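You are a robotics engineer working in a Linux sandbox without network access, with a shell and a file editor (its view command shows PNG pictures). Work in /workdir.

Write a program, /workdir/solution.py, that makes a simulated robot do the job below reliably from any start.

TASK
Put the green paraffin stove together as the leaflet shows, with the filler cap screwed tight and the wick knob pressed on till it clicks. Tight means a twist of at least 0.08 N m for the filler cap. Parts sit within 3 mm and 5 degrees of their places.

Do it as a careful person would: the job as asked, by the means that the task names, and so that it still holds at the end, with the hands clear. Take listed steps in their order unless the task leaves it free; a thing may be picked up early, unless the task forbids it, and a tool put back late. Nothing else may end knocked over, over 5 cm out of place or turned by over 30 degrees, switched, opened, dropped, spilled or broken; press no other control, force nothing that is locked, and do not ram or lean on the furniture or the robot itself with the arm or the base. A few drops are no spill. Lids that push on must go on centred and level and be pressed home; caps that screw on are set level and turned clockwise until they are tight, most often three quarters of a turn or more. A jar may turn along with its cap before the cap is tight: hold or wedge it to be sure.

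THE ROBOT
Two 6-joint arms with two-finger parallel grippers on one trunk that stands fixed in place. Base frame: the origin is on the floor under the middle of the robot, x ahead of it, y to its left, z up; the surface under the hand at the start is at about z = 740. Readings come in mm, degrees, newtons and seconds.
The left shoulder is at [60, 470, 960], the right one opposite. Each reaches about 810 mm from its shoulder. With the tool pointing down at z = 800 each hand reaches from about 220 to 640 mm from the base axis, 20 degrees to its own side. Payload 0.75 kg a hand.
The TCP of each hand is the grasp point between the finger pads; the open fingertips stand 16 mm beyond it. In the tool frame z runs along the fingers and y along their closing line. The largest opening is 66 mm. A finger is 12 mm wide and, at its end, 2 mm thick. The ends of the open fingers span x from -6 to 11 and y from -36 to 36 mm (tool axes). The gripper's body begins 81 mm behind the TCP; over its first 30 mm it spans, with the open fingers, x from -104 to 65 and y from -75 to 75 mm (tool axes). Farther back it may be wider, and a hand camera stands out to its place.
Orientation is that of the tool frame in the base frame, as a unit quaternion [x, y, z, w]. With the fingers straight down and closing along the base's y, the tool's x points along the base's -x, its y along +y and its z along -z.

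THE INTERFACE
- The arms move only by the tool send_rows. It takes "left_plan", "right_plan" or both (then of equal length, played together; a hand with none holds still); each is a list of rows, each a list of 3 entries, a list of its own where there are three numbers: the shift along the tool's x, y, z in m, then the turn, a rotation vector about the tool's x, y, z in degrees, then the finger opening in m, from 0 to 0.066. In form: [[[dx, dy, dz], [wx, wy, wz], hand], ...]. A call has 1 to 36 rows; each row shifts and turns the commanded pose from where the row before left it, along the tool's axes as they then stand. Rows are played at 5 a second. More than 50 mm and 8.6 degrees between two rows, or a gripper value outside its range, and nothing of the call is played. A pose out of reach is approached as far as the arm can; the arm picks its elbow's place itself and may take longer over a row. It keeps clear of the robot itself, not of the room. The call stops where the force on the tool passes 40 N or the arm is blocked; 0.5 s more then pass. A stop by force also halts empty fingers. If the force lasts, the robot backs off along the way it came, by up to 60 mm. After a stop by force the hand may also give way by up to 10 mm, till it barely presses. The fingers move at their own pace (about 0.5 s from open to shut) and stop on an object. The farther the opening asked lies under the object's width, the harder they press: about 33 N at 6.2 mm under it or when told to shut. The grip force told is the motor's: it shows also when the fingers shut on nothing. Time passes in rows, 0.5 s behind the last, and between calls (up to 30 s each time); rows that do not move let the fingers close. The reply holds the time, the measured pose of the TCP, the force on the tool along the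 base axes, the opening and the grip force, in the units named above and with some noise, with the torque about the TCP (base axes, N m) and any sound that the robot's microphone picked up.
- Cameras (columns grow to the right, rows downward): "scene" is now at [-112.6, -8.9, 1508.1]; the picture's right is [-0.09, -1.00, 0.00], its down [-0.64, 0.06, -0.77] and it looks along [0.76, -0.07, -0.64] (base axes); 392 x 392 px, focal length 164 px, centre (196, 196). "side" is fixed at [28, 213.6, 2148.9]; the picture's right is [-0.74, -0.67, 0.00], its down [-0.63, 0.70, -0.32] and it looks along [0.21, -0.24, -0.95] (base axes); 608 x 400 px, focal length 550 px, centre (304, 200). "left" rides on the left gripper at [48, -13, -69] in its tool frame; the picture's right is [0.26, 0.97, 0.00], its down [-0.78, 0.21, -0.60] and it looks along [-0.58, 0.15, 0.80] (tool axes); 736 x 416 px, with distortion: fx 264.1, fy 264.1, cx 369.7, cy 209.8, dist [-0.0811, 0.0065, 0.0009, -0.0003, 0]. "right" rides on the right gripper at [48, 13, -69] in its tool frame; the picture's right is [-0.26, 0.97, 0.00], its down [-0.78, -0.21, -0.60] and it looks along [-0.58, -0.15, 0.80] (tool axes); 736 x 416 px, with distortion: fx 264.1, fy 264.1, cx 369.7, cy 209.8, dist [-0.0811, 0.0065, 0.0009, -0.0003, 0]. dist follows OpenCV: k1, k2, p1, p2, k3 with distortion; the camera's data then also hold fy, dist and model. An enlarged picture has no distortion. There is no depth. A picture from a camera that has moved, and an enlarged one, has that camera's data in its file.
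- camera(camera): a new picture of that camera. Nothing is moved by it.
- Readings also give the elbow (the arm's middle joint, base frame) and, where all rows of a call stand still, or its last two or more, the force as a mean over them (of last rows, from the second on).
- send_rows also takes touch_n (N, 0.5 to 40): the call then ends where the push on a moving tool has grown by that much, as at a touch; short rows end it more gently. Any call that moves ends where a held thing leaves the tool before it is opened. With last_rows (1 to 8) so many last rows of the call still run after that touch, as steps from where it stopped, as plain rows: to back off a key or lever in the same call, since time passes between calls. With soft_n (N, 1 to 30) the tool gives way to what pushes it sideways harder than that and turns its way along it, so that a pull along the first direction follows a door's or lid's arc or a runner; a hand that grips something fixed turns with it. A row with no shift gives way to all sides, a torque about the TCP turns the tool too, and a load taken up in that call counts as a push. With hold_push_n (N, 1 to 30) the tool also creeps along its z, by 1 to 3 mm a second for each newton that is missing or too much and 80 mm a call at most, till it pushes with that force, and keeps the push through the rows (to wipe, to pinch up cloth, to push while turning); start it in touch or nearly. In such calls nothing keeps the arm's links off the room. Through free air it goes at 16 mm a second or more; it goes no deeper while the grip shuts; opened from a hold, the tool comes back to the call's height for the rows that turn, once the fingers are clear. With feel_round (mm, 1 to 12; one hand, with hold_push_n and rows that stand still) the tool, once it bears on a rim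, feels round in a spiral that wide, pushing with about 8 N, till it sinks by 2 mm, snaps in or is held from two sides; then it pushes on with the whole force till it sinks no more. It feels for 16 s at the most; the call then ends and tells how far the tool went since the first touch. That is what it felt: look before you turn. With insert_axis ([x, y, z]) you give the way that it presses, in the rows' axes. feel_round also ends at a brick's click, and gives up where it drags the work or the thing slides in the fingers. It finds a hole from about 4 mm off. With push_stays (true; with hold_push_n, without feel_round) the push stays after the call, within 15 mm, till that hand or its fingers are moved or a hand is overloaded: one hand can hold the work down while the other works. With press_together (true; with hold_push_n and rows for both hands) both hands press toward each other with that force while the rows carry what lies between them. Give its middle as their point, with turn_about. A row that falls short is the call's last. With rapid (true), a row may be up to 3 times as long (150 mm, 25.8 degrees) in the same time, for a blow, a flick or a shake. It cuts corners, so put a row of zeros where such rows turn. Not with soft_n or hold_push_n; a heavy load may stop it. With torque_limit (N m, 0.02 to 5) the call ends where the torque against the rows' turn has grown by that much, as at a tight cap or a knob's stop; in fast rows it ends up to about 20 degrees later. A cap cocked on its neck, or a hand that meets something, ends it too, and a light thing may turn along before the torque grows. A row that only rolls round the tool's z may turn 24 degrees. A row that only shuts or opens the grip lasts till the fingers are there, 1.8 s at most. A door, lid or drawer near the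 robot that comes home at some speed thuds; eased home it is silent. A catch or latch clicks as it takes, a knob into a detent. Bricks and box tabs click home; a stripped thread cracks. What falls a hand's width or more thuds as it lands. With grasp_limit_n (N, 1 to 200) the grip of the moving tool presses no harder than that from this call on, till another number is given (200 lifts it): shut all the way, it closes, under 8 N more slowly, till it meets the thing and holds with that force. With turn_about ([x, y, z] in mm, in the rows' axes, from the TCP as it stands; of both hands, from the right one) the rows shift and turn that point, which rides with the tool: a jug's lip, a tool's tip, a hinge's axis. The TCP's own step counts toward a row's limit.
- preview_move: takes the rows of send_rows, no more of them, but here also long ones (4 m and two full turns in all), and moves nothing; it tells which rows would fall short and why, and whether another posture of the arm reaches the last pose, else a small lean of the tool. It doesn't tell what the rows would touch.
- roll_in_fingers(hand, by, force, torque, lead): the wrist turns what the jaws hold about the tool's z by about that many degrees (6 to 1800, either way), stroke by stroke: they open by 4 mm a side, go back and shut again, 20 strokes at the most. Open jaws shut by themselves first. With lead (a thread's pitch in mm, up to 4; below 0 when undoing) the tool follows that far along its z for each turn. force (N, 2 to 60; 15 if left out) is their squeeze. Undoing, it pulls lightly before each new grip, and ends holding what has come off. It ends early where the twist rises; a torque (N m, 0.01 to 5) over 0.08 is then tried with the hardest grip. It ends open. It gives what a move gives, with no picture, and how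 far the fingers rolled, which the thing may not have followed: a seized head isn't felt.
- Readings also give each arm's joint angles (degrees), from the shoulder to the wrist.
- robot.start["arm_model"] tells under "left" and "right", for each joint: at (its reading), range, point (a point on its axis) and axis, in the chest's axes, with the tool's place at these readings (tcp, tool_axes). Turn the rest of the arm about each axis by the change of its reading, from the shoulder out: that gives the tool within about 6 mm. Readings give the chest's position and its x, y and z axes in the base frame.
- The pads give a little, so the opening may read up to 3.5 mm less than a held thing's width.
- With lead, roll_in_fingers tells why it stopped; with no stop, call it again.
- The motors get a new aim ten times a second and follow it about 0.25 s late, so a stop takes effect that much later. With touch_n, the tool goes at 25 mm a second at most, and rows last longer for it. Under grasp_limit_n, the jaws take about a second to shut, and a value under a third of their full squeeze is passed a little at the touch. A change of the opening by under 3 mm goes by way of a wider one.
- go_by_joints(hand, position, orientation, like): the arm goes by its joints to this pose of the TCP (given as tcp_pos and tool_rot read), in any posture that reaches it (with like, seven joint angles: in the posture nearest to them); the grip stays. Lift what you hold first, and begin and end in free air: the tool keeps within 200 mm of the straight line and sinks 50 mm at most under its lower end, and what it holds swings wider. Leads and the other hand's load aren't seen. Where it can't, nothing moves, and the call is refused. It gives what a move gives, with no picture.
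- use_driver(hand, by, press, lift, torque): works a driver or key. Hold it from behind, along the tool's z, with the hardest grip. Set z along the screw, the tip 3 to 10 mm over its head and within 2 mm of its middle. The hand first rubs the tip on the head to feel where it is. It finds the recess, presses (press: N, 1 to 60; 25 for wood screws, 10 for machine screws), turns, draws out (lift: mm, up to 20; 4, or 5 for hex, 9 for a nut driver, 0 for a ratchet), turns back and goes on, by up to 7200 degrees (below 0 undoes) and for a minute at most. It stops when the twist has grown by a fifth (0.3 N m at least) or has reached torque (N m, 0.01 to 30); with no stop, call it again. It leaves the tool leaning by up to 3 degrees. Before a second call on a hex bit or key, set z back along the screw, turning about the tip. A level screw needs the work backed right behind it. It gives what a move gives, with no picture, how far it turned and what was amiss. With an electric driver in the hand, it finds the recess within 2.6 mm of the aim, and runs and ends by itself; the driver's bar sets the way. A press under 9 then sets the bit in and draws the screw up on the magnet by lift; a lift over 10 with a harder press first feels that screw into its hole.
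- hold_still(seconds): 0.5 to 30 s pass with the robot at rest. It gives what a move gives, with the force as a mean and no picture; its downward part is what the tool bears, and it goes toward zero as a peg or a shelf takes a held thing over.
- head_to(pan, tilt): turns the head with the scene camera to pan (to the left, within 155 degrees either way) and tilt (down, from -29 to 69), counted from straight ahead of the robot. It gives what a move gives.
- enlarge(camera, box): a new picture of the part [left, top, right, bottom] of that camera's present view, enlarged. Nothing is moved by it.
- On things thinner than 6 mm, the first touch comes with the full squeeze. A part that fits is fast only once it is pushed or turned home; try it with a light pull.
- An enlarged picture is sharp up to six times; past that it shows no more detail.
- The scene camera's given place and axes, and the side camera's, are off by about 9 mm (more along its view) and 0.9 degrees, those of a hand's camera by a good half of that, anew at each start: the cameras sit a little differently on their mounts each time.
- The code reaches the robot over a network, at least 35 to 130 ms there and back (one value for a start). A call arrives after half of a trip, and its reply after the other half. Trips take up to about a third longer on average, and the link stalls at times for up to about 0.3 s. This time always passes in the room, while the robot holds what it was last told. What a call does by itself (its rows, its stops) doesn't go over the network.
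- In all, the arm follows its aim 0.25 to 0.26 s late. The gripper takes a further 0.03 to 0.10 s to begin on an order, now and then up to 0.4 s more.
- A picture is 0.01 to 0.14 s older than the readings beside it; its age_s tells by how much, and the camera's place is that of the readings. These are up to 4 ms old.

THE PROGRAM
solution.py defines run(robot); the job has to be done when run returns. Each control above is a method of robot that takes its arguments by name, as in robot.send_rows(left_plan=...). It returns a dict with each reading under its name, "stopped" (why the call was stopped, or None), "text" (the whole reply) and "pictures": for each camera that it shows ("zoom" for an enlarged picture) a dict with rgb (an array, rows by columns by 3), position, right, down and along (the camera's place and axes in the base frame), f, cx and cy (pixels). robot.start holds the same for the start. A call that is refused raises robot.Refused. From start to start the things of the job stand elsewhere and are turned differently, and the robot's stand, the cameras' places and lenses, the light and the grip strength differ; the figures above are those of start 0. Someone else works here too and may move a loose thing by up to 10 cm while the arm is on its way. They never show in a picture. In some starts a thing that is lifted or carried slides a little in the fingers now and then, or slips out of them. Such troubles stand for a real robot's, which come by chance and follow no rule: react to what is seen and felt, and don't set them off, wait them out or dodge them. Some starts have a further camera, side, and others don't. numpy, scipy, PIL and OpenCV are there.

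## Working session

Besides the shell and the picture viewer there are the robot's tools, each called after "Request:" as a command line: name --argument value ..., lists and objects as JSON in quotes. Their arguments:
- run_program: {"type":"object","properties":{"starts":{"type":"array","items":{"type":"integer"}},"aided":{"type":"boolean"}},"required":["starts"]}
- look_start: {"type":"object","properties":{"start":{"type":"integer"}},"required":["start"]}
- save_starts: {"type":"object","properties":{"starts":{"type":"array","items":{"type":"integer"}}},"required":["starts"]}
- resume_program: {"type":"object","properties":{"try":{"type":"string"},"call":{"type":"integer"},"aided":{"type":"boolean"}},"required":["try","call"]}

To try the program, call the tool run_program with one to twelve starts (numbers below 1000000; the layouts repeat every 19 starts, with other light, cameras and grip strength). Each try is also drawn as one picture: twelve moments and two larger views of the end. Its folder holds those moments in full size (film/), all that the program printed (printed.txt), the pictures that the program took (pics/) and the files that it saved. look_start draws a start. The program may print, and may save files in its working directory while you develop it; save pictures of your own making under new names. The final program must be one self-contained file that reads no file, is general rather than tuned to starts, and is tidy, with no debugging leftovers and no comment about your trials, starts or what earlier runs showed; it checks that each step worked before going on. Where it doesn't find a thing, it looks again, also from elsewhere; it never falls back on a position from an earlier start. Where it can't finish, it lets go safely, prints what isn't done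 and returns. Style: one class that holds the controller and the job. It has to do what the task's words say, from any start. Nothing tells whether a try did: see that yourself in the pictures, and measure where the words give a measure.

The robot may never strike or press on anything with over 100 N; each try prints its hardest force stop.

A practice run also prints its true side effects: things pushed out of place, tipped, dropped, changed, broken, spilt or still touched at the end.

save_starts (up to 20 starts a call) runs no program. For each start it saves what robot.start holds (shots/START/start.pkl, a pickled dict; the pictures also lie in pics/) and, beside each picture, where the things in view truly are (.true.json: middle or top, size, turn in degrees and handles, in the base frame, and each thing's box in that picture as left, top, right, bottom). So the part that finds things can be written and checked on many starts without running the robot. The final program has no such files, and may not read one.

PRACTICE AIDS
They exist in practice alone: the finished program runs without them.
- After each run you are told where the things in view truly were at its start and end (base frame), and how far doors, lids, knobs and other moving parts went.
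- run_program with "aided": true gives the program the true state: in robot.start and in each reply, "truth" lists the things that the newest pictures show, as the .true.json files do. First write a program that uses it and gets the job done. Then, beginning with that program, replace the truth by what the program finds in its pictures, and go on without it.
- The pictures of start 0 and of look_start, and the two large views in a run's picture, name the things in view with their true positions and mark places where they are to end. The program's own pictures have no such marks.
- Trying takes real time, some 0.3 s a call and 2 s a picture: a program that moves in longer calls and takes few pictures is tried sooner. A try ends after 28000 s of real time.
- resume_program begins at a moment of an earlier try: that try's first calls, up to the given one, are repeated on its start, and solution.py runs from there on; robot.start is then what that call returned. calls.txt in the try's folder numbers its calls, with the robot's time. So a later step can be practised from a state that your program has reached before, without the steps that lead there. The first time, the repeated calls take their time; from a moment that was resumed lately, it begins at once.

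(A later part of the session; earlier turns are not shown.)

```bash
cd /workdir && cat src/20_arm.py src/30_see.py
```

```text
class StoveAssembler:
    def __init__(self, robot):
        self.robot = robot
        self.reply = robot.start
        self.random = np.random.default_rng(0)
        self.arms = [self.make_arm("left", -1), self.make_arm("right", 1)]
        self.tank, self.board, self.holders = None, None, []
        self.active, self.clicked, self.failed_grasps = None, False, []
        self.parts = [Record(kind=kind, pose=None, last=None, goal=None, in_holder=kind is POST,
                             seated=False, relays=0) for kind, _ in STEPS]

    # ------------------------------------------------------------------ kinematics

    def make_arm(self, name, side):
        start = self.robot.start
        model = start["arm_model"][name]
        tool = pose(np.array(model["tool_axes"]).T, start[name + "_tcp_pos"])
        tool[:3, :3] = from_rotvec(to_rotvec(tool[:3, :3] @ TOOL_DOWN)) @ TOOL_DOWN
        mount = inverse(tool) @ self.given_pose(start["pictures"][name])
        arm = Record(name=name, side=side, opening=FULL_OPENING, lens=start["pictures"][name],
                     shoulder=np.array(SHOULDER) * [1, -side, 1], given_mount=mount, mount=mount,
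                     offsets=np.zeros(6), base=np.eye(4), slack=np.full(6, 0.5), held=None, grip=None, match=0.0)
        arm.command = self.joints(arm)
        return arm

    @staticmethod
    def given_pose(picture):
        u, _, vt = np.linalg.svd(np.array([picture[k] for k in ("right", "down", "along")]).T)
        return pose(u @ vt, picture["position"])

    @staticmethod
    def forward(arm, q):
        """Tool pose of the ideal arm."""
        R = turn(2, arm.side * q[0]) @ turn(1, q[1])
        elbow = arm.shoulder + R @ UPPER_ARM
        R = R @ turn(1, q[2] - 90)
        wrist = elbow + R[:, 0] * FOREARM
        R = R @ turn(0, arm.side * q[3]) @ turn(1, q[4]) @ turn(0, arm.side * q[5])
        return pose(R @ TOOL_AXES, wrist + R[:, 0] * WRIST)

    @staticmethod
    def backward(arm, T):
        """Joint angles of the ideal arm, elbow up; None beyond its reach."""
        w = T[:3, 3] - WRIST * T[:3, 2] - arm.shoulder
        span, upper = np.linalg.norm(w), np.linalg.norm(UPPER_ARM)
        if not 50 < span < upper + FOREARM:
            return None
        crook = np.arctan2(UPPER_ARM[0], UPPER_ARM[2])
        at_shoulder = np.arccos((upper ** 2 + span ** 2 - FOREARM ** 2) / (2 * upper * span))
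        at_elbow = np.arccos((upper ** 2 + FOREARM ** 2 - span ** 2) / (2 * upper * FOREARM))
        q = np.degrees([np.arctan2(w[1], w[0]),
                        np.arctan2(np.hypot(w[0], w[1]), w[2]) - at_shoulder - crook,
                        np.pi - at_elbow + crook])
        M = (turn(2, q[0]) @ turn(1, q[1] + q[2] - 90)).T @ T[:3, :3] @ TOOL_AXES.T
        wrist = np.degrees([np.arctan2(M[1, 0], -M[2, 0]), np.arccos(np.clip(M[0, 0], -1, 1)),
                            np.arctan2(M[0, 1], M[0, 2])])
        return np.r_[q, wrist] * [arm.side, 1, 1, arm.side, 1, arm.side]

    def joints(self, arm):
        """The joint readings, refined by the finer reading of the tool's pose."""
        q = np.delete(np.array(self.reply[arm.name + "_joint angles"], float), 2)
        R = self.forward(arm, q)[:3, :3]
        R = R @ from_rotvec(to_rotvec(R.T @ from_quaternion(self.reply[arm.name + "_tool_rot"])) / 2)
        fine = self.backward(arm, pose(R, self.reply[arm.name + "_tcp_pos"]))
        return fine if fine is not None and np.abs(fine - q).max() < 2 else q

    def tool(self, arm, q=None):
        """Where the tool truly is at these joint readings."""
        return arm.base @ self.forward(arm, (self.joints(arm) if q is None else q) + arm.offsets)

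    def solve(self, arm, T, margin=0.0):
        """Joint readings that truly put the tool at T; None if out of the usable range."""
        q = self.backward(arm, inverse(arm.base) @ T)
        if q is None:
            return None
        q = q - arm.offsets
        return q if np.all(q > JOINT_LOW + margin) and np.all(q < JOINT_HIGH - margin) else None

    # ---------------------------------------------------------------------- motion

    def listen(self, reply):
        self.clicked |= any(sound in str(reply.get("heard")) for sound in ("snap", "click"))
        return reply

    def play(self, arm, commands, rest=1, **options):
        """Sends the arm through these joint commands."""
        poses = [self.forward(arm, q) for q in [arm.command] + list(commands)]
        steps = []
        for A, B in zip(poses, poses[1:]):
            d = difference(A, B).round(7)
            count = int(max(np.linalg.norm(d[:3]) / 48, np.linalg.norm(d[3:]) / (8.4 if d[:5].any() else 23))) + 1
            steps += [(from_rotvec(d[3:] * k / count).T @ d[:3] / count, d[3:] / count)
                      for k in range(count)]
        steps += [(np.zeros(3), np.zeros(3))] * rest
        rows = [[(shift / 1000).tolist(), w.tolist(), arm.opening / 1000] for shift, w in steps]
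        for first in range(0, len(rows), 36):
            self.reply = self.listen(self.robot.send_rows(**{arm.name + "_plan": rows[first:first + 36]}, **options))
            if self.reply["stopped"]:
                reason = self.reply["stopped"]
                self.anchor(arm)
                raise Trouble("the %s arm was stopped: %s" % (arm.name, reason))
        if len(commands):
            arm.command = commands[-1]
        if np.any(np.abs(self.joints(arm) - arm.command) > GREATEST_LAG):
            self.anchor(arm)
            raise Trouble("the %s arm is held back" % arm.name)

    def lags(self, arm, q):
        """How far each joint rests from its command after turning forward, and the width of
        the slack that friction gives it; arm.slack runs from 0 there to 1 after turning back."""
        T = self.forward(arm, q)
        lever = np.linalg.norm((T[:3, 3] - 0.4 * WRIST * T[:3, 2] - arm.shoulder)[:2])
        return (np.array([-0.08, (lever - 430) / 400, 0.2, -0.17, -0.27, -0.17]),
                np.array([0.2, 1.05 + lever / 370, 0.42, 0.34, 0.54, 0.34]))

    def follow(self, arm, path, rest=1):
        """Moves along a path of joint readings, leading each joint through its slack."""
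        last = self.joints(arm)
        forward, width = self.lags(arm, last)
        drift, commands = last - arm.command - forward - arm.slack * width, []
        for q in path:
            arm.slack = arm.slack + np.clip(np.abs(q - last) / 0.2, 0, 1) * ((q < last) - arm.slack)
            forward, width = self.lags(arm, q)
            drift, last = 0.85 * drift, q
            commands.append(q - forward - arm.slack * width - drift)
        self.play(arm, commands, rest)

    def sweep(self, arm, corners, pace=30.0):
        """Path that runs straight in joint space from corner to corner."""
        path = []
        for a, b in zip(corners, corners[1:]):
            d = difference(self.forward(arm, a), self.forward(arm, b))
            count = int(max(np.linalg.norm(d[:3]), 4.5 * np.linalg.norm(d[3:]),
                            4.5 * np.abs(b - a).max()) / pace) + 1
            path += [a + (b - a) * k / count for k in range(1, count + 1)]
        return path

    def anchor(self, arm):
        """Makes the robot's commanded pose known again, by commanding it outright."""
        forward, width = self.lags(arm, self.joints(arm))
        arm.command, arm.slack = self.joints(arm) - forward - width / 2, np.full(6, 0.5)
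        T = self.forward(arm, arm.command)
        w = to_rotvec(T[:3, :3] @ TOOL_DOWN)
        half = np.radians(np.linalg.norm(w)) / 2
        (x, y, z), s = unit(w) * np.sin(half), np.cos(half)
        try:
            self.reply = self.listen(self.robot.go_by_joints(
                hand=arm.name, position=T[:3, 3].tolist(), orientation=[-z, s, x, -y],
                like=np.insert(arm.command, 2, 0.0).tolist()))
        except self.robot.Refused:
            arm.command = self.joints(arm)

    def set_fingers(self, arm, opening, **options):
        """Opens or shuts the fingers; returns the width that they came to."""
        arm.opening = float(np.clip(opening, 0, FULL_OPENING))
        self.play(arm, [], rest=3, **options)
        return self.reply[arm.name + "_gripper_width"]

    def reach(self, arm, T):
        goal = self.solve(arm, T, -6)
        if goal is None:
            raise Trouble("a pose is out of the %s arm's reach" % arm.name)
        return goal

    def jacobian(self, arm, q, point):
        """Shift of a point of the tool, and the tool's turn, for a degree of each joint."""
        T, columns = self.tool(arm, q), []
        for step in 0.01 * np.eye(6):
            B = self.tool(arm, q + step)
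            columns.append(np.r_[apply(B, point) - apply(T, point), to_rotvec(B[:3, :3] @ T[:3, :3].T)])
        return np.array(columns).T / 0.01

    def turn_joints(self, arm, change, rows=1, **options):
        """Turns the joints by so much from where they are, taking up their slack first."""
        width = self.lags(arm, self.joints(arm))[1]
        take_up = np.clip(np.abs(change) / 0.08, 0, 1) * (arm.slack - (change < 0))
        start, arm.slack = arm.command + 0.9 * take_up * width, arm.slack - take_up
        self.play(arm, [start + change * (k + 1) / rows for k in range(rows)], rest=0, **options)

    def step_to(self, arm, T, point=PAD, pace=4.0, sparing=True):
        """One step that brings a point of the tool to where it is at T.  The roll joints, which
        move by jerks, and the heavy ones, if they had to reverse, are spared small corrections."""
        q = self.joints(arm)
        wanted = self.reach(arm, T) - q
        reverses = sparing & (np.abs(arm.slack - (wanted < 0)) > 0.5)
        free = np.abs(wanted) >= np.where(reverses, [0, 0.45, 0.3, 0.5, 0, 0.6], [0, 0, 0, 0.5, 0, 0.6])
        J = self.jacobian(arm, q, point) * np.c_[[1, 1, 0.5, 0.7, 0.7, 0.3]]
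        change = np.zeros(6)
        change[free] = np.linalg.lstsq(J[:, free], J @ wanted, rcond=None)[0]
        self.turn_joints(arm, change, int(np.linalg.norm(J[:3] @ change / [1, 1, 0.5]) / pace) + 1)
        stuck = (np.abs(change) > 0.06) & ((self.joints(arm) - q) * change < 0.25 * change ** 2)
        arm.slack = arm.slack + stuck * np.sign(change) * [0.1, 0.08, 0.1, 0.1, 0.1, 0.1]

    def miss(self, arm, T, point=PAD):
        """How far a point of the tool is beside, and above, where it would be at T."""
        error = apply(self.tool(arm), point) - apply(T, point)
        return np.hypot(*error[:2]), error[2]

    def settle(self, arm, T, point=PAD, within=0.7, heights=(-1.0, 1.0)):
        """Steps on until a point of the tool is within so much of where it would be at T."""
        for _ in range(8):
            beside, above = self.miss(arm, T, point)
            if beside < within and heights[0] < above < heights[1]:
                break
            self.step_to(arm, lifted(T, np.clip(above - 0.5, 0.6 * heights[0], 0.5 * heights[1])), point)

    def glide(self, arm, T, stride=12.0, point=PAD):
        """Goes straight to T in short steps, each correcting the one before."""
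        A = self.tool(arm)
        w, shift = to_rotvec(T[:3, :3] @ A[:3, :3].T), T[:3, 3] - A[:3, 3]
        count = int(max(np.linalg.norm(shift), 2 * np.linalg.norm(w)) / stride) + 1
        for s in np.arange(1, count + 1) / count:
            self.step_to(arm, pose(from_rotvec(w * s) @ A[:3, :3], A[:3, 3] + shift * s), point, stride / 2.5)
    # -------------------------------------------------------------------- pictures

    def snap(self, arm, points=None):
        """Picture of the hand camera, enlarged on these points or showing all it can."""
        height, width = arm.lens["rgb"].shape[:2]
        low, high = np.zeros(2), np.array([width, height], float)
        if points is not None:
            c = apply(inverse(self.tool(arm) @ arm.mount), points)
            x = np.clip(c[:, :2] / np.maximum(c[:, 2:], 5), -1.6, 1.6)
            r2 = (x ** 2).sum(1, keepdims=True)
            k1, k2 = arm.lens.get("dist", (0, 0))[:2]
            u = x * (1 + k1 * r2 + k2 * r2 ** 2) * arm.lens["f"] + [arm.lens["cx"], arm.lens["cy"]]
            u = np.clip(u, low, high)
            half = high / 2 * np.clip((np.ptp(u, axis=0) / high).max(), 1 / 5, 1)
            middle = np.clip((u.min(0) + u.max(0)) / 2, half, high - half)
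            low, high = middle - half, middle + half
        shot = self.listen(self.robot.enlarge(camera=arm.name, box=[int(round(v)) for v in np.r_[low, high]]))
        view = self.prepare(shot["pictures"]["zoom"])
        view.arm, view.opening = arm, self.reply[arm.name + "_gripper_width"]
        view.q = self.backward(arm, view.pose @ inverse(arm.given_mount))
        if view.q is None:
            view.q = self.joints(arm)
        view.tool = self.tool(arm, view.q)
        view.pose = view.tool @ arm.mount
        return view

    def prepare(self, picture):
        image = cv2.GaussianBlur(np.asarray(picture["rgb"], np.float32), (0, 0), 0.8)
        green = (image[..., 1] - image[..., 0]) / (image.sum(2) + 40)
        return Record(image=image, green=green, f=picture["f"], pose=self.given_pose(picture),
                      centre=np.array([picture["cx"], picture["cy"]]) - 0.5,
                      size=np.array(image.shape[1::-1]), arm=None, clear=None)

    @staticmethod
    def pixels(view, points, T=None):
        """Where points (given in frame T) show in a view."""
        c = apply(inverse(view.pose) if T is None else inverse(view.pose) @ T, points)
        return c[..., :2] / np.maximum(c[..., 2:], 1.0) * view.f + view.centre

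    @staticmethod
    def inside(view, u, margin=3):
        return np.all((u > margin) & (u < view.size - 1 - margin), axis=-1)

    @staticmethod
    def sample(image, u):
        u = np.asarray(u, np.float32)
        flat = u.reshape(-1, u.shape[-2], 2)
        values = cv2.remap(image, flat, None, cv2.INTER_LINEAR, borderMode=cv2.BORDER_REPLICATE)
        return values.reshape(u.shape[:-1] + image.shape[2:])

    # ---------------------------------------------------------- outlines and fitting

    @staticmethod
    def behind_tubes(points, eye, tubes):
        """Which points these tubes hide from the eye (all in the tubes' frame)."""
        hidden = np.zeros(len(points), bool)
        ray = eye - points
        rise = np.where(np.abs(ray[:, 2]) < 1e-6, 1e-6, ray[:, 2])
        flat = np.maximum((ray[:, :2] ** 2).sum(1), 1e-9)
        for t in tubes:
            ends = np.sort([(t.low + 0.05 - points[:, 2]) / rise, (t.high - 0.05 - points[:, 2]) / rise], 0)
            first, last = np.maximum(ends[0], 0), np.minimum(ends[1], 1)
            start = points[:, :2] - t.at[:2]
            nearest = np.clip(-(start * ray[:, :2]).sum(1) / flat, first, last)
            r = [np.linalg.norm(start + s[:, None] * ray[:, :2], axis=1) for s in (nearest, first, last)]
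            hidden |= (first < last) & (r[0] < t.radius - 0.1) & (np.maximum(r[1], r[2]) > t.bore + 0.1)
        return hidden

    @staticmethod
    def behind_fingers(view, points):
        """Which points (base frame) the view's own fingers hide."""
        hidden = np.zeros(len(points), bool)
        if view.arm is None:
            return hidden
        to_tool = inverse(view.tool)
        for side in (-1, 1):
            fold = lambda p: apply(to_tool, p) * [1, side, 1] - [0, view.opening / 2, 0]
            here, there = (fold(p) @ FINGER_FACES[:, :3].T - FINGER_FACES[:, 3]
                           for p in (points, view.pose[:3, 3]))
            cross = here / np.where(np.abs(here - there) < 1e-9, 1e-9, here - there)
            enter = np.where((here > 0) & (there <= 0), cross, 0).max(1)
            leave = np.where((here <= 0) & (there > 0), cross, 1).min(1)
            hidden |= (enter < leave) & ~((here > 0) & (there > 0)).any(1)
        return hidden

    def outline(self, shape, T, view, screens=()):
        """Points and directions, in its own frame, of the edges that a shape at T shows."""
        eye = apply(inverse(T), view.pose[:3, 3])
        points, along = [], []
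        for t in shape.tubes:
            for code, r, z in (("t", t.radius, t.high), ("i", t.bore, t.high), ("b", t.radius, t.low)):
                if code in t.edges:
                    e = ring(int(14 + 7 * np.sqrt(r)))
                    points.append(t.at + r * e + UP * z)
                    along.append(np.cross(UP, e))
            to_eye = (eye - t.at)[:2]
            if "s" in t.edges and np.linalg.norm(to_eye) > 1.2 * t.radius:
                spread = np.degrees(np.arccos(t.radius / np.linalg.norm(to_eye)))
                count = int(3 + (t.high - t.low) / 3.5)
                heights = t.low + (t.high - t.low) * (np.arange(count) + 0.5) / count
                for angle in (-spread, spread):
                    foot = t.at + t.radius * turn(2, angle) @ unit(np.r_[to_eye, 0])
                    points.append(foot + np.outer(heights, UP))
                    along.append(np.tile(UP, (count, 1)))
        for a, b in shape.lines:
            count = int(4 + np.linalg.norm(b - a) / 2.5)
            points.append(a + np.outer((np.arange(count) + 0.5) / count, b - a))
            along.append(np.tile(unit(b - a), (count, 1)))
        points, along = np.concatenate(points), np.concatenate(along)
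        world = apply(T, points)
        seen = self.inside(view, self.pixels(view, world)) & ~self.behind_tubes(points, eye, shape.tubes)
        if shape.tubes:
            seen &= ~self.behind_fingers(view, world)
        for other, S in screens:
            seen &= ~self.behind_tubes(apply(inverse(S), world), apply(inverse(S), view.pose[:3, 3]), other.tubes)
        return points[seen], along[seen]

    def normals(self, view, points, along, T):
        u = self.pixels(view, points, T)
        tangent = unit(self.pixels(view, points + 0.1 * along, T) - u)
        return u, np.c_[tangent[:, 1], -tangent[:, 0]]

    def find_edges(self, view, u, normal, reach):
        """Offsets and strengths of the four clearest edges on each normal."""
        s = np.arange(-int(2 * reach) - 3, int(2 * reach) + 4) / 2
        tangent = np.c_[-normal[:, 1], normal[:, 0]]
        left, middle, right = (self.sample(view.image, (u + o * tangent)[:, None] + s[:, None] * normal[:, None])
                               for o in (-1.5, 0, 1.5))
        mean = (left + middle + right) / 3
        across = np.linalg.norm(mean[:, 4:] - mean[:, :-4], axis=2)
        sideways = np.linalg.norm(right - left, axis=2)[:, 3:-3] / 1.5
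        a, b, c = across[:, :-2], across[:, 1:-1], across[:, 2:]
        strength = np.where((b >= a) & (b > c), np.maximum(b - 1.2 * sideways - 2, 0), 0)
        offset = s[3:-3] + 0.25 * (a - c) / np.minimum(a - 2 * b + c, -1e-6)
        best = np.argsort(-strength, axis=1)[:, :4]
        return np.take_along_axis(offset, best, 1), np.take_along_axis(strength, best, 1)

    def edge_rows(self, shape, T, view, reach, screens):
        """For each point of the outline: how it moves with the pose, the edges within reach of
        it and their clarity, and that reach and the noise in pixels."""
        points, along = self.outline(shape, T, view, screens)
        if len(points) < 8:
            return None
        u, normal = self.normals(view, points, along, T)
        scale = view.f / np.linalg.norm(apply(T, points) - view.pose[:3, 3], axis=1)
        window = np.maximum(reach * scale, 1.8)
        offset, strength = self.find_edges(view, u, normal, window.max())
        J = np.stack([((self.pixels(view, points - shape.pivot, T @ pose(p=shape.pivot) @ nudge(e)) - u)
                       * normal).sum(1) / 0.01 for e in 0.01 * np.eye(6)], 1)
        return J, offset, strength / (strength + 12), window, 0.45 + 0.1 * scale

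    def refine(self, shape, T, views, prior, spread, reaches, screens=()):
        """Pulls a shape's pose onto the edges in some views; spread is the doubt about the prior.
        The support is the share of the outline that ends up on an edge."""
        stiffness, pivot = np.diag(1 / np.square(spread)), pose(p=shape.pivot)
        fit = Record(pose=T, support=0.0, count=0, information=np.zeros((6, 6)))
        for reach in reaches:
            rows = list(filter(None, (self.edge_rows(shape, fit.pose, view, reach, screens) for view in views)))
            if not rows:
                break
            J, offset, clarity, window, noise = map(np.concatenate, zip(*rows))
            strayed, d = difference(prior @ pivot, fit.pose @ pivot), np.zeros(6)
            for share in (0.6, 0.45, 0.3, 0.25, 0.2):
                miss = offset - (J @ d)[:, None]
                weight = clarity / (1 + (miss / np.maximum(share * window, noise)[:, None]) ** 2) ** 2
                pick = weight.argmax(1)[:, None]
                weight, found = (np.take_along_axis(v, pick, 1)[:, 0] for v in (weight, offset))
                weighted = J.T * (weight / (2 * noise) ** 2)
                fit.information = weighted @ J
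                d = np.linalg.solve(fit.information + stiffness, weighted @ found - stiffness @ strayed)
            fit.pose = fit.pose @ pivot @ nudge(d) @ inverse(pivot)
            on_edge = (np.abs(offset - (J @ d)[:, None]) < 1.5 * noise[:, None]) * np.minimum(2.5 * clarity, 1)
            fit.support, fit.count = on_edge.max(1).mean(), len(J)
        return fit
```

```bash
cd /workdir && cat src/40_cal.py src/50_plan.py
```

```text
    # ----------------------------------------------------------------- calibration

    def ortho(self, view, image, height, corner, shape, step):
        """A picture laid onto a level plane, and the mask of what it covers."""
        x, y = np.meshgrid(*(corner[k] + step * np.arange(shape[k]) for k in (0, 1)), indexing="ij")
        points = np.dstack([x, y, np.full(x.shape, height)])
        u = self.pixels(view, points)
        return self.sample(image, u), self.inside(view, u), points

    def spot_tank(self, view, floor, around, reach):
        """Rough place of the tank, a green disc with a bare middle, and how well it matches."""
        step, half = 4.0, 31
        size = int(reach / step) + half
        corner = np.array(around[:2]) - step * size
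        green, covered, _ = self.ortho(view, view.green, floor + 62, corner, (2 * size + 1,) * 2, step)
        r = step * np.hypot(*np.mgrid[-half:half + 1, -half:half + 1])
        zones = [(r < 46, -0.4), ((r > 60) & (r < 98), 0.5), ((r > 110) & (r < 122), -0.1)]
        template = sum(weight * zone / zone.sum() for zone, weight in zones).astype(np.float32)
        greenness = (np.clip((green - 0.015) / 0.02, -1, 1) * covered).astype(np.float32)
        score = cv2.matchTemplate(greenness, template, cv2.TM_CCORR)
        peak = np.unravel_index(score.argmax(), score.shape)
        return np.r_[corner + step * (np.array(peak) + half), floor], score.max()

    def find_tank(self):
        """Finds the tank roughly with the head camera, turning the head if need be."""
        floor = 740.0 + BOARD_THICKNESS
        for pan, tilt in ((5, 52), (35, 50), (-30, 50), (0, 35)):
            self.reply = self.robot.head_to(pan=pan, tilt=tilt)
            size = self.robot.start["pictures"]["scene"]["rgb"].shape[0]
            shot = self.robot.enlarge(camera="scene", box=[size // 4] * 2 + [3 * size // 4] * 2)
            place, score = self.spot_tank(self.prepare(shot["pictures"]["zoom"]), floor, (480, 0), 520)
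            if score > 0.55:
                self.tank = self.board = pose(p=place)
                return
        raise Trouble("the tank isn't to be seen")

    def aim(self, arm, target, R, distance):
        """Tool pose of orientation R whose camera sees the target between the fingertips."""
        sight = R @ arm.mount[:3, :3] @ unit(np.array([0.05, -0.27, 1]) * [-arm.side, 1, 1])
        return pose(R, target - distance * sight - R @ arm.mount[:3, 3]), sight

    def calibration_postures(self, arm, count):
        """Postures, as unlike each other as may be, that look at the tank from safely above."""
        target, columns, found = apply(self.tank, [0, 0, 65]), self.ground(), []
        for _ in range(6000):
            heading, lean, roll = self.random.uniform([-180, 0, -180], [180, 50, 180])
            R = turn(2, heading) @ turn(1, lean) @ turn(2, roll) @ TOOL_DOWN
            distance = self.random.uniform(190, 420)
            T, sight = self.aim(arm, target, R, distance)
            q = self.solve(arm, T, 6)
            if q is not None and sight[2] < -0.55 and self.clearance(arm, T, columns) > 35:
                found.append((distance, q))
        if len(found) < count:
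            raise Trouble("the %s hand can't get a look at the tank" % arm.name)
        found = np.array([q for _, q in sorted(found, key=lambda f: f[0])[:max(len(found) // 2, count)]])
        scaled = found * [1.5, 1, 0.7, 1, 0.8, 0.3]
        chosen = [np.abs(found[:, 3:6:2]).sum(1).argmin()]
        while len(chosen) < count:
            chosen.append(np.linalg.norm(scaled[:, None] - scaled[chosen], axis=2).min(1).argmax())
        return sorted(found[chosen], key=lambda q: q[5])

    def sight_tank(self, arm, doubt):
        """Fits the tank in a new picture, however far off the arm's model still is."""
        edge = apply(self.tank, np.r_[ring(12) * (108 + doubt) + UP * 50, ring(12) * 85 + UP * 90])
        view = self.snap(arm, edge)
        place, score = self.spot_tank(view, self.tank[2, 3], self.tank[:3, 3], 90)
        start, fits = pose(self.tank[:3, :3], place), []
        for yaw in (0, -7, 7, -14, 14) + tuple(range(20, 345, 8)):
            T = start @ pose(turn(2, yaw))
            fits.append(self.refine(TANK_SHAPE, T, [view], T, [20, 20, 20, 6, 6, 6],
                                    (9, 7, 5, 4, 3, 2, 1.5, 1, 0.6, 0.5)))
            if fits[-1].support > 0.75 or score < 0.3:
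                break
        return view, max(fits, key=lambda fit: fit.support)

    def sight_fingers(self, arm):
        """Ties the camera to the fingers, by their edges in its picture."""
        view = self.snap(arm, apply(self.tool(arm), block((-12, 16), (-48, 48), (-15, 20))))
        shape = finger_shape(view.opening)
        fit = self.refine(shape, view.tool, [view], view.tool, [2.5, 2.5, 2, 0.7, 0.7, 2.5],
                          (4, 3, 2, 1.2, 0.7, 0.4, 0.3))
        if fit.support > 0.6:
            self.add_sighting(view, fit, shape)

    def calibrate(self):
        """Finds the joints' true zeros, the cameras' true mounts and the tank's pose."""
        self.sightings, self.rough_tank, self.model = [], self.tank, np.zeros(40)
        for arm in self.arms:
            good = 0
            for q in self.calibration_postures(arm, 11):
                self.travel(arm, q)
                view, fit = self.sight_tank(arm, 45 if good < 3 else 12)
                if fit.support > 0.62 and fit.count > 200:
                    good += 1
                    self.add_sighting(view, fit, TANK_SHAPE)
                    if good in (5, 7):
                        self.sight_fingers(arm)
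            if good < 5:
                raise Trouble("the %s hand camera can't make out the tank" % arm.name)

    def add_sighting(self, view, fit, shape):
        pivot = pose(p=shape.pivot)
        doubt = np.linalg.inv(fit.information + 1e-4 * np.eye(6)) + np.diag(np.square([0.25] * 3 + [0.08] * 3))
        self.sightings.append(Record(arm=view.arm, q=view.q, shape=shape, pivot=pivot,
                                     seen=inverse(view.pose) @ fit.pose @ pivot,
                                     whiten=np.linalg.inv(np.linalg.cholesky(doubt))))
        self.adjust()

    def set_model(self, x):
        self.tank = self.board = self.rough_tank @ pose(turn(2, x[3]), x[:3])
        for arm, v in zip(self.arms, x[4:].reshape(2, 18)):
            arm.offsets, arm.mount = v[:6], arm.given_mount @ nudge(v[6:12])
            arm.base = pose(p=arm.shoulder) @ nudge(v[12:]) @ pose(p=-arm.shoulder)

    def misfits(self, x):
        self.set_model(x)
        return np.array([s.whiten @ difference(
            (self.tool(s.arm, s.q) if s.shape is TANK_SHAPE else np.eye(4)) @ s.arm.mount @ s.seen,
            (self.tank if s.shape is TANK_SHAPE else np.eye(4)) @ s.pivot) for s in self.sightings])

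    def adjust(self):
        """Robust least squares of the model over all sightings."""
        per_arm = [1.5, 1.0, 1.2, 3, 2.5, 3] + [4, 4, 6, 1.2, 1.2, 1.2] + [1.5, 1.5, 1.5, 0.15, 0.15, 0.1]
        stiffness = np.diag(1 / np.square([40, 40, 10, 8] + 2 * per_arm))
        x = self.model
        for step in range(5):
            r = self.misfits(x)
            if step in (0, 2):
                J = np.stack([(self.misfits(x + e) - r).ravel() / 0.01 for e in 0.01 * np.eye(40)], 1)
            weight = np.repeat(1 / (1 + (r ** 2).sum(1) / 16) if step > 1 else np.ones(len(r)), 6)
            x = x - np.linalg.solve((J.T * weight) @ J + stiffness, (J.T * weight) @ r.ravel() + stiffness @ x)
        self.model = x
        self.set_model(x)


    # ---------------------------------------------------------------- keeping clear

    def things(self, without=None):
        """The shapes and poses of the tank and of all parts found."""
        things = [(TANK_SHAPE, self.tank)] if without is not TANK_SHAPE else []
        return things + [(part.kind.shape, self.place_of(part)) for part in self.parts
                         if part.pose is not None and part is not without]

    def place_of(self, part):
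        for arm in self.arms:
            if arm.held is part:
                return self.tool(arm) @ arm.grip
        return part.pose

    def obstacles(self, without=None):
        """All that stands on the board, the tank's chocks and the posts' holders included."""
        return self.columns(self.things(without) + [(CHOCKS, self.board)] + [(HOLDER, T) for T in self.holders])

    @staticmethod
    def columns(things):
        """Shapes as upright columns: x, y, radius, bore and top of each."""
        columns = []
        for shape, T in things:
            slant = np.hypot(T[0, 2], T[1, 2])
            for t in shape.tubes:
                count = int(slant * (t.high - t.low) / 8)
                for height in np.linspace(t.high, t.low, count + 1):
                    x, y, z = apply(T, t.at + UP * height)
                    columns.append((x, y, t.radius, t.bore * (count == 0), z + slant * t.radius))
        return np.array(columns)

    def ground(self, without=None):
        """The obstacles; while a part is missing, all ground counts as being as high as a post."""
        if all(part.pose is not None for part in self.parts):
            return self.obstacles(without)
        return np.r_[self.obstacles(without), [[*self.tank[:2, 3], 520, 0, self.tank[2, 3] + 115]]]

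    def levels(self, points):
        """The height of the surface under each point: the tank's deck, the board or the table."""
        flat = apply(inverse(self.board), points)[:, :2]
        off_board = np.any((flat < BOARD[:, 0]) | (flat > BOARD[:, 1]), axis=1)
        on_tank = np.linalg.norm(flat, axis=1) < TANK[1].radius
        return self.tank[2, 3] + DECK * on_tank - BOARD_THICKNESS * off_board

    def room(self, points, columns):
        """The least distance from these points to the columns, the leaflet or the robot's own ledge."""
        r = np.hypot(points[:, :1] - columns[:, 0], points[:, 1:2] - columns[:, 1])
        beside = np.maximum(r - columns[:, 2], np.where(columns[:, 3] > 0, columns[:, 3] - r, -99))
        above = points[:, 2:] - columns[:, 4]
        distance = np.where((beside > 0) & (above > 0), np.hypot(beside, above), np.maximum(beside, above))
        x, y, z = apply(inverse(self.board), points).T
        leaflet = np.max([215 + 0.33 * z - x, np.abs(y) - 290, z - 265], axis=0)
        ledge = np.hypot(*np.maximum(points[:, ::2] - LEDGE, 0).T) - LEDGE_ROOM
        return min(distance.min(), leaflet.min(), ledge.min())

    @staticmethod
    def finger_points(opening):
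        return FINGER_POINTS + np.outer(np.repeat([-1, 1], len(FINGER_POINTS) // 2), [0, opening / 2, 0])

    @staticmethod
    def hull(kind):
        """Points around a part, in its own frame."""
        return np.concatenate([t.at + t.radius * ring(int(3 + t.radius / 2.5)) + UP * z
                               for t in kind.shape.tubes[:4] for z in (t.low, t.high)])

    def clearance(self, arm, T, columns):
        """Room around the hand, and around what it holds, at this tool pose."""
        points = [self.finger_points(arm.opening if arm.held is None else arm.held.kind.width), BODY_POINTS]
        if arm.held is not None:
            points.append(apply(arm.grip, self.hull(arm.held.kind)))
        points = apply(T, np.concatenate(points))
        return min(self.room(points, columns), points[:, 2].min() - self.tank[2, 3])

    def raised(self, arm, q, height):
        """Path from a posture that lifts the tool without turning it, drawing in where the reach ends."""
        T, path = self.tool(arm, q), [q]
        inward = unit((arm.shoulder - T[:3, 3] + WRIST * T[:3, 2]) * [1, 1, 0])
        for rise in np.linspace(0, height, int(height / 16) + 2)[1:] if height > 1 else []:
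            for _ in range(25):
                q = self.solve(arm, lifted(T, rise), -5)
                if q is not None:
                    path.append(q)
                    break
                T = pose(p=3 * inward) @ T
        return path

    def free_height(self, arm, q, columns, ends):
        """The least height, at or over a posture, with room to travel; near the ends of the way,
        given as pose and clearance, less room will do."""
        best = (-TRAVEL_ROOM / 2, None)
        for T in (self.tool(arm, above) for above in self.raised(arm, q, 300)):
            wanted = min([TRAVEL_ROOM] + [room - 2 + 0.3 * np.linalg.norm((T - E)[:2, 3])
                                          + 18 * np.abs(T - E)[:3, :3].max() for E, room in ends])
            spare = self.clearance(arm, T, columns) - wanted
            if spare >= 0:
                return T[2, 3]
            if spare > best[0]:
                best = (spare, T[2, 3])
        if best[1] is None:
            raise Trouble("there is no free way for the %s hand" % arm.name)
        return best[1]

    def travel(self, arm, goal):
        """Goes to a posture through free air, no higher than it takes to clear what is in the way."""
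        self.make_way(arm)
        columns, start, pace = self.ground(arm.held), self.joints(arm), 30 if arm.held is None else 18
        ends = [(T, self.clearance(arm, T, columns)) for T in (self.tool(arm, start), self.tool(arm, goal))]
        line = [start] + self.sweep(arm, [start, goal], pace)
        heights = np.array([self.free_height(arm, q, columns, ends) for q in line])
        heights = np.max([heights, np.r_[heights[1:], 0], np.r_[0, heights[:-1]]], axis=0)
        heights = np.minimum(np.maximum.accumulate(heights), np.maximum.accumulate(heights[::-1])[::-1])
        lifts = [self.raised(arm, q, height - self.tool(arm, q)[2, 3]) for q, height in zip(line, heights)]
        corners = lifts[0] + [lift[-1] for lift in lifts] + lifts[-1][::-1]
        self.follow(arm, self.sweep(arm, corners, 1.3 * pace))

    def make_way(self, arm):
        """Parks the other arm before this one moves."""
        other = self.arms[arm is self.arms[0]]
        if self.active is other:
            self.travel(other, PARKED)
        self.active = arm

    # ------------------------------------------------------------- choosing a grasp

    @staticmethod
    def grasp(hold, heading, lean):
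        """Tool pose in a part's frame, leaning towards the heading, the camera on its low side."""
        return pose(turn(2, heading)) @ pose(turn(1, -lean) @ TOOL_DOWN, hold) @ pose(p=-PAD)

    @staticmethod
    def headings(kind, hold, place, leeway):
        """The ways, in its own frame, that a hand may lean towards a part at this place."""
        if kind is SUPPORT:
            return np.array([60, 180, 300]) + (0 if hold[0] > 0 else 180)
        downhill = np.degrees(np.arctan2(-place[2, 1], -place[2, 0])) * (tilt(place) > 10)
        steps = (180, 12) if tilt(place) > LYING else (12, 4)
        return downhill + np.arange(0, 360, steps[leeway > 0])

    def strain(self, arm, kind, T, rise, columns, leeway=0.0):
        """How awkward a tool pose is to work at, and to leave straight upward; inf if impossible."""
        lean, slope = 180 - tilt(T), abs(T[2, 1])
        straddles = slope ** 2 < 1 - ((kind.width + 2.5) / (kind.width + kind.gap)) ** 2
        postures = [self.solve(arm, T, -min(leeway, 3)) if lean < 75 and straddles else None]
        if postures[0] is None:
            return np.inf
        postures.append(self.solve(arm, lifted(T, rise), -2 - min(leeway, 3)))
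        if postures[1] is None:
            return np.inf
        body = apply(T, BODY_POINTS)
        fingers = apply(T, self.finger_points(kind.width + min(kind.gap, NARROW_GAP)))
        room = leeway + min(self.room(fingers, columns), self.room(body, columns) - 4,
                            body[:, 2].min() - self.tank[2, 3] - 4)
        if room < 2 or (self.levels(fingers) - fingers[:, 2]).max() > 1.5 + leeway:
            return np.inf
        q = np.array(postures)
        slack = np.minimum(q - JOINT_LOW, JOINT_HIGH - q).min()
        stretch = max(EASY_ELBOW - q[:, 2].min(), 0)
        return (60 / min(room, 20) + 1.2 * max(8 - slack, 0) + stretch / 2.5 + (stretch / 9) ** 2
                + abs(q[0, 3]) / 12 + abs(q[0, 5]) / 60 + lean / 10 + (lean / 30) ** 4 + 40 * slope)

    def distrust(self, T):
        """What it costs that grasps like this one have failed."""
        return sum(15 for failed in self.failed_grasps if np.abs(difference(failed, T)).max() < 12)

    def options(self, part, place, rise, leeway=0.0):
        """For each arm, hold and lean, the best heading to handle the part at this place.  A part
        that has fallen over is taken at leans that allow the hand to stand it up.  With leeway,
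        the margins shrink and the hold is higher."""
        kind, columns, found = part.kind, self.obstacles(part), {}
        leans = range(-90, 91, 5) if tilt(part.pose) > LYING else range(0, kind.lean + 1, 5)
        for arm, hold, lean in product(self.arms, kind.holds, leans):
            point = hold + UP * leeway
            grasps = {h: place @ self.grasp(point, h, lean) for h in self.headings(kind, hold, place, leeway)}
            cost, heading = min((self.strain(arm, kind, T, rise, columns, leeway) + self.distrust(T), h)
                                for h, T in grasps.items())
            if cost < np.inf:
                found[arm.name, hold, lean] = Record(arm=arm, hold=point, lean=lean, heading=heading, cost=cost)
        return found

    @staticmethod
    def pair(picks, puts):
        """The cheapest way to pick up and put down with one grasp, and what it costs."""
        costs = {key: pick.cost + puts[key].cost for key, pick in picks.items() if key in puts}
        key = min(costs, key=costs.get, default=None)
        return (np.inf, None) if key is None else (costs[key], picks[key])

    def free_spots(self, part, radius):
        """Places on the board, between the two arms, with so much room for a part."""
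        columns, spots = self.obstacles(part) * [1, 1, 1, 0, 1], []
        inset = min(radius, 45) + 8
        for x in np.arange(BOARD[0][0] + inset, BOARD[0][1] - inset, 12):
            for y in np.arange(BOARD[1][0] + inset, BOARD[1][1] - inset, 12):
                place = self.board @ pose(p=(x, y, 0))
                far = max(np.linalg.norm((place[:3, 3] - arm.shoulder)[:2]) for arm in self.arms)
                room = self.room(place[None, :3, 3], columns) - radius
                if room > 10:
                    spots.append((far - 2.5 * min(room, 40), place))
        chosen = []
        for _, place in sorted(spots, key=lambda spot: spot[0]):
            if len(chosen) < 5 and all(np.linalg.norm((place - other)[:2, 3]) > 45 for other in chosen):
                chosen.append(place)
        return chosen

    def plan(self, part, seat):
        """The grasp for the next move of a part, and the spot to relay it by, if it needs one."""
        for leeway in (0.0, 1.5, 3.0, 4.5):
            picks = self.options(part, part.pose, self.way_out(part, part.pose), leeway)
            puts = self.options(part, seat, self.way_out(part, seat))
            if part.kind is CAP:
                least = min((abs(put.lean) for put in puts.values()), default=0)
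                puts = {key: put for key, put in puts.items() if put.lean == least}
            best, spot = self.pair(picks, puts), None
            for place in self.relay_places(part) if picks and best[0] > RELAY_COST + 12 else ():
                there = self.options(part, place, 25)
                first, second = self.pair(picks, there), self.pair(there, puts)
                cost = max(first[0], second[0]) + RELAY_COST * (1 + part.relays)
                if cost < best[0]:
                    best, spot = (cost, first[1]), place
            if best[1] is not None:
                break
        return Record(part=part, cost=best[0], way=best[1], spot=spot)

    def relay_places(self, part):
        """Poses on the board to leave a part in: standing, or lying another way if it has fallen over."""
        radius, length = part.kind.rim
        places = self.free_spots(part, radius)
        for spot in self.free_spots(part, np.hypot(radius, length / 2))[:3] if tilt(part.pose) > LYING else ():
            places += [tipped(heading, 90, spot[:3, 3] + UP * radius, length / 2) for heading in range(0, 360, 30)]
        return places

    def way_out(self, part, place):
        """How far a part at this place must rise straight up to be free of what is around it."""
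        columns = self.obstacles(part)
        off_axis = np.hypot(*(columns[:, :2] - place[:2, 3]).T)
        near = (off_axis < part.kind.rim[0] + 4) | (off_axis < columns[:, 2] + part.kind.rim[0] + 2) & (columns[:, 3] == 0)
        return np.r_[columns[near, 4] - place[2, 3], 0].max() + 14
```

```bash
cd /workdir && cat src/60_find.py src/62_locate.py
```

```text
    # ------------------------------------------------------------ finding the parts

    def look_at(self, target, size, earlier=(), without=None):
        """Takes a free hand to where it sees the target, from a side unlike the earlier views'."""
        columns, choices = self.ground(), []
        for arm in (arm for arm in self.arms if arm.held is None):
            toward = np.degrees(np.arctan2(*(target - arm.shoulder)[1::-1]))
            for roll in (0, -35, 35, -70, 70, -110, 110):
                for lean in range(-30, 31, 10):
                    R = turn(2, toward + roll) @ turn(1, -lean) @ TOOL_DOWN
                    for distance in 110 + 1.6 * size + np.array([0, 35, 70, 120, 180]):
                        T, sight = self.aim(arm, target, R, distance)
                        q = self.solve(arm, T, 3)
                        if q is None:
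                            continue
                        alike = sum(max(0, 1 - angle_between(sight, target - view.pose[:3, 3]) / 45)
                                    for view in earlier)
                        choices.append((abs(angle_between(sight, -UP) - 15) / 20 + distance / 120 + 5 * alike
                                        + abs(roll) / 200 + 0.8 * (arm is not self.active), arm, T, q))
        for _, arm, T, q in sorted(choices, key=lambda choice: choice[0]):
            eye = (T @ arm.mount)[:3, 3]
            hidden = any(self.behind_tubes(apply(inverse(S), [target]), apply(inverse(S), eye), shape.tubes)[0]
                         for shape, S in self.things(without)) if without is not None else False
            if not hidden and self.clearance(arm, T, columns) > TRAVEL_ROOM:
                self.travel(arm, q)
                if arm.opening < FULL_OPENING:
                    self.set_fingers(arm, FULL_OPENING)
                return arm
        raise Trouble("no hand can get a look at a place")

    def view_field(self, target, earlier):
        """A picture of the ground around a target, from a side not yet used for it."""
        arm = self.look_at(target, 105, [view for view in earlier if np.allclose(view.target, target, atol=30)])
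        view = self.snap(arm, target + block((-105, 105), (-105, 105), (-25, 55)))
        view.target = target
        return view

    @staticmethod
    def own_spread(T, spread):
        """Doubts along and about the base axes, in the axes of T."""
        return np.sqrt(np.square(spread).reshape(2, 3) @ T[:3, :3] ** 2).ravel()

    def measure(self, part, view, guess, spread, reach=3.0):
        """Fits a part near a guessed pose; a poor fit is tried again a wall's thickness aside."""
        spread = self.own_spread(guess, spread)
        reaches = [r for r in (9, 6, 4, 3, 2, 1.3, 0.8, 0.5, 0.35) if r <= reach]
        shape, screens = part.kind.shape, self.things(part) + [(HOLDER, guess)] * part.in_holder
        fit = self.refine(shape, guess, [view], guess, spread, reaches, screens)
        for _ in range(2):
            if not 0.22 < fit.support < 0.68:
                break
            other = max((self.refine(shape, fit.pose @ pose(p=shift), [view], guess, spread, reaches[-4:], screens)
                         for shift in np.r_[1.9 * ring(5), [2.2 * UP, -2.2 * UP]]), key=lambda fit: fit.support)
            if other.support < fit.support + 0.02:
                break
            fit = other
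        return fit

    def search(self, part, view, guesses, spread):
        """The three best fits that come of many guesses."""
        rough = [self.refine(part.kind.shape, T, [view], T, self.own_spread(T, spread), (3, 2, 1.3, 0.8, 0.5),
                             self.things(part)) for T in guesses]
        return [self.measure(part, view, fit.pose, spread, 1.3)
                for fit in sorted(rough, key=lambda fit: -fit.support)[:3]]

    def close_up(self, arm, part, margin=6):
        points = self.hull(part.kind)
        return self.snap(arm, apply(self.place_of(part), points + margin * unit(points - part.kind.shape.pivot)))

    def clear_view(self, view):
        """Mask of the pixels that the view's own fingers leave free."""
        if view.clear is None:
            u = np.dstack(np.meshgrid(*(np.arange(2, n, 4) for n in view.size)))
            rays = np.dstack([(u - view.centre) / view.f, np.ones(u.shape[:2])])
            hidden = self.behind_fingers(view, apply(view.pose, 300 * rays.reshape(-1, 3)))
            hidden = cv2.dilate(hidden.reshape(u.shape[:2]).astype(np.float32), np.ones((3, 3)))
            view.clear = 1 - cv2.resize(hidden, tuple(int(n) for n in view.size))
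        return view.clear

    @staticmethod
    def field(image, feature, step):
        """How strongly a picture shows, at each place, a perforation, a streak of bare steel or an
        edge; edges are complex numbers with twice their normals' angles."""
        if feature == "dots":
            shade = cv2.GaussianBlur(np.log(image.sum(2) + 30), (0, 0), 0.8)
            xx, yy, xy = (cv2.Sobel(shade, -1, *order) / 8 for order in ((2, 0), (0, 2), (1, 1)))
            pit = cv2.dilate(np.maximum(xx + yy - np.hypot(xx - yy, 2 * xy), 0), np.ones((5, 5)))
            return pit ** 2 / (pit ** 2 + 0.012 ** 2)
        if feature == "steel":
            pallor = np.log((image[..., 2] + 20) / (image[..., 0] + 20))
            streak = cv2.morphologyEx(pallor, cv2.MORPH_TOPHAT, np.ones((13, 13)))
            return streak ** 2 / (streak ** 2 + 0.15 ** 2)
        slope = cv2.Sobel(image, -1, 0, 1) + 1j * cv2.Sobel(image, -1, 1, 0)
        return (slope ** 2).sum(2) / ((np.abs(slope) ** 2).sum(2) + (30 * step) ** 2)

    @staticmethod
    def stencil(kind, heading, step):
        """The field of a part seen from above, standing or else lying along a heading; what
        lies around a lying part counts against it."""
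        radius, length = kind.rim
        half = int((radius if heading is None else np.hypot(radius + 8, length + 5)) / step) + 3
        x, y = step * np.mgrid[-half:half + 1, -half:half + 1]
        near = lambda distance: np.exp(-np.square(distance / step))
        if heading is None:
            band = near(np.hypot(x, y) - radius) * np.exp(2j * np.arctan2(y, x))
            return band / np.abs(band).sum()
        axis = np.exp(1j * np.radians(heading))
        along, across = np.abs(((x + 1j * y) / axis).real), np.abs(((x + 1j * y) / axis).imag)
        if kind.name in MARKINGS:
            beyond = np.maximum(along - MARKINGS[kind.name][1] / 2, across - radius + 1)
            inner, outer = beyond < 0, np.abs(beyond - 5) < 3
            return inner / inner.sum() - 0.7 * outer / outer.sum()
        inner, outer = along < length / 2, np.abs(along - 0.75 * length - 5) < length / 4
        return near(across - radius) * (0.7 * outer - inner) * axis ** 2 / (near(across - radius) * inner).sum()

    def candidates(self, part, views, level, lying=False):
        """The free places on a level where a part's stencils match best: match, place, heading."""
        radius, length = part.kind.rim
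        feature = MARKINGS[part.kind.name][0] if lying and part.kind.name in MARKINGS else "edges"
        headings = range(0, 180, 5) if lying else [None]
        step = 1.0 if lying or radius < 20 else 1.5
        height = level + (length if not lying else radius if feature == "edges" else 1.7 * radius)
        corner = apply(self.board, [20, 0, 0])[:2] - SEARCHED - radius
        shape = tuple((2 * (SEARCHED + radius) / step).astype(int))
        blend = lambda a, b: cv2.filter2D(np.float32(a), -1, np.float32(b), borderType=cv2.BORDER_CONSTANT)
        field, weight = np.zeros(shape, complex), np.zeros(shape)
        for view in views:
            image, covered, points = self.ortho(view, view.image, height, corner, shape, step)
            sight = points - view.pose[:3, 3]
            trust = covered * self.sample(self.clear_view(view), self.pixels(view, points)) * unit(sight)[..., 2] ** 4
            field += trust * self.field(image, feature, step)
            weight += trust
        matches = []
        for stencil in (self.stencil(part.kind, heading, step) for heading in headings):
            match = blend(field.real, stencil.real) + blend(field.imag, stencil.imag)
            matches.append(match / (0.35 + blend(weight, np.abs(stencil) / np.abs(stencil).sum())))
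        score = cv2.GaussianBlur(cv2.dilate(np.max(matches, 0), np.ones((3, 3))), (0, 0), 0.7)
        peaks = np.argwhere((score == cv2.dilate(score, np.ones((9, 9)))) & (score > 0.08))
        columns, found = self.columns(self.things(part)), []
        columns = columns[columns[:, 4] > level + 1]
        for i, j in sorted(peaks, key=lambda peak: -score[tuple(peak)]):
            place = np.r_[corner + step * np.array([i, j]), level]
            foot = place + np.r_[radius * ring(12) * (not lying), [UP]] - 10 * UP
            if len(found) < 10 and self.room(foot, columns) > -4 and level in self.levels(place + 8 * ring(4)):
                found.append((score[i, j], place, headings[np.argmax([match[i, j] for match in matches])]))
        return found

    def confirm(self, part, views, T):
        """Fits a part near T in each view that shows it; the support is that of all of them."""
        fits = [self.measure(part, view, T, [2.5, 2.5, 0.6, 0.3, 0.3, 4], 3) for view in views]
        agreed = sum(fit.support * fit.count for fit in fits) / (sum(fit.count for fit in fits) + 10)
        return Record(pose=max(fits, key=lambda fit: fit.support ** 2 * fit.count).pose, support=agreed)

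    def turn_of_holes(self, views, place):
        """The turn of the pot support at which its three holes show the wood beneath."""
        total = np.zeros(360)
        for view in views:
            u = self.pixels(view, place + SOCKET_CIRCLE * ring(360) + UP)
            warmth = self.sample(view.image, u[None])[0] @ [1, 0, -1]
            spot = warmth - np.maximum(np.roll(warmth, 7), np.roll(warmth, -7))
            total += np.maximum(spot, 0) * self.inside(view, u)
        return (total + np.roll(total, 1) + np.roll(total, -1)).reshape(3, 120).sum(0).argmax()

    def spot_standing(self, part, views, levels):
        """The fit of a part standing on one of these levels or on its seat, if the views show it so."""
        places = [(match, place) for level in levels for match, place, _ in self.candidates(part, views, level)]
        if part.goal is not None:
            places += [(0.3, apply(self.tank @ part.goal, UP * rise)) for rise in (-6, -3, 0, 3, part.kind.entry)]
        best, found = 0.87, None
        for match, place in sorted(places, key=lambda place: -place[0]):
            if match + 0.8 > best:
                yaw = self.turn_of_holes(views, place) if part.kind is SUPPORT else 0
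                fit = self.confirm(part, views, pose(turn(2, yaw), place))
                if fit.support > 0.44 and match + fit.support > best:
                    best, found = match + fit.support, fit
        return found

    def spot_fallen(self, part, views, levels):
        """The fit of a part lying or leaning on one of these levels, if the views show it so."""
        (radius, length), guesses = part.kind.rim, []
        middle = max(t.high for t in part.kind.shape.tubes) / 2
        for level in levels:
            for match, place, heading in self.candidates(part, views, level, True)[:3]:
                guesses += [(match, tipped(heading + end, 90, place + UP * radius, middle + shift), 2)
                            for end in range(0, 360, 90 if part.kind is WIDE else 180)
                            for shift in ((-7, 0) if part.kind is POST else (0,)) if match > 0.25]
            for match, place, _ in self.candidates(part, views, level)[:3] if length < 20 else ():
                guesses += [(match, tipped(heading, 25, place + UP * (length + 5), length), 10)
                            for heading in range(0, 360, 60)]
        fits = []
        for match, T, doubt in guesses:
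            fit = self.refine(part.kind.shape, T, views, T, self.own_spread(T, [4, 4, doubt / 2.5, doubt, doubt, 4]),
                              (6, 5, 4, 3, 2, 1.5, 1), self.things(part))
            fits.append((match / 2 + fit.support * fit.count / (fit.count + 60), match, fit.pose))
        fits = [(match, self.confirm(part, views, T)) for _, match, T in sorted(fits, key=lambda fit: -fit[0])[:4]]
        self.dbg = fits
        fits = [(match / 2 + fit.support, fit) for match, fit in fits if fit.support > 0.35]
        score, fit = max(fits, key=lambda fit: fit[0], default=(0, None))
        return fit if score > 0.65 else None

    def locate(self, part, views, thorough):
        """Gives a part the pose at which the views show it; a thorough search allows for a fall."""
        levels = self.tank[2, 3] + np.array([0, -BOARD_THICKNESS, DECK] if thorough else [0])
        fits = [self.spot_standing(part, views, levels)]
        if thorough and not (fits[0] and fits[0].support > 0.72):
            fits.append(self.spot_fallen(part, views, levels))
        if any(fits):
            part.pose = max(filter(None, fits), key=lambda fit: fit.support).pose

    def look_around(self, part, target):
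        """Looks for a part, standing or fallen, in two pictures of the ground around a target."""
        views, part.pose = [], None
        for _ in range(2):
            views.append(self.view_field(target, views))
        self.locate(part, views, True)

    def missing(self):
        return sorted((part for part in self.parts if part.pose is None), key=lambda part: -part.kind.rim[0])

    def find_parts(self):
        """Looks for the missing parts, around their last places and then all over the board."""
        fields, views = [apply(self.board, field) for field in FIELDS], []
        for part in self.missing():
            last, part.last = part.last, None
            if last is not None:
                self.look_around(part, last)
        for attempt in range(4):
            if not self.missing():
                break
            for target in fields[::-1] if self.active is self.arms[0] else fields:
                views.append(self.view_field(target, views))
            for thorough in (False, True):
                for part in self.missing():
                    self.locate(part, views, thorough)
                    if thorough and part.pose is not None:
                        self.look_around(part, apply(part.pose, UP * part.kind.rim[1] / 2))
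        for part in self.missing():
            print("The %s isn't to be found." % part.kind.name)
            return False
        self.holders = self.holders or [part.pose for part in self.parts if part.in_holder]
        return True

    def lose(self, part):
        """Notes that a part isn't where it was thought to be."""
        part.last = np.r_[self.place_of(part)[:2, 3], self.tank[2, 3] + 25]
        part.pose = None
```

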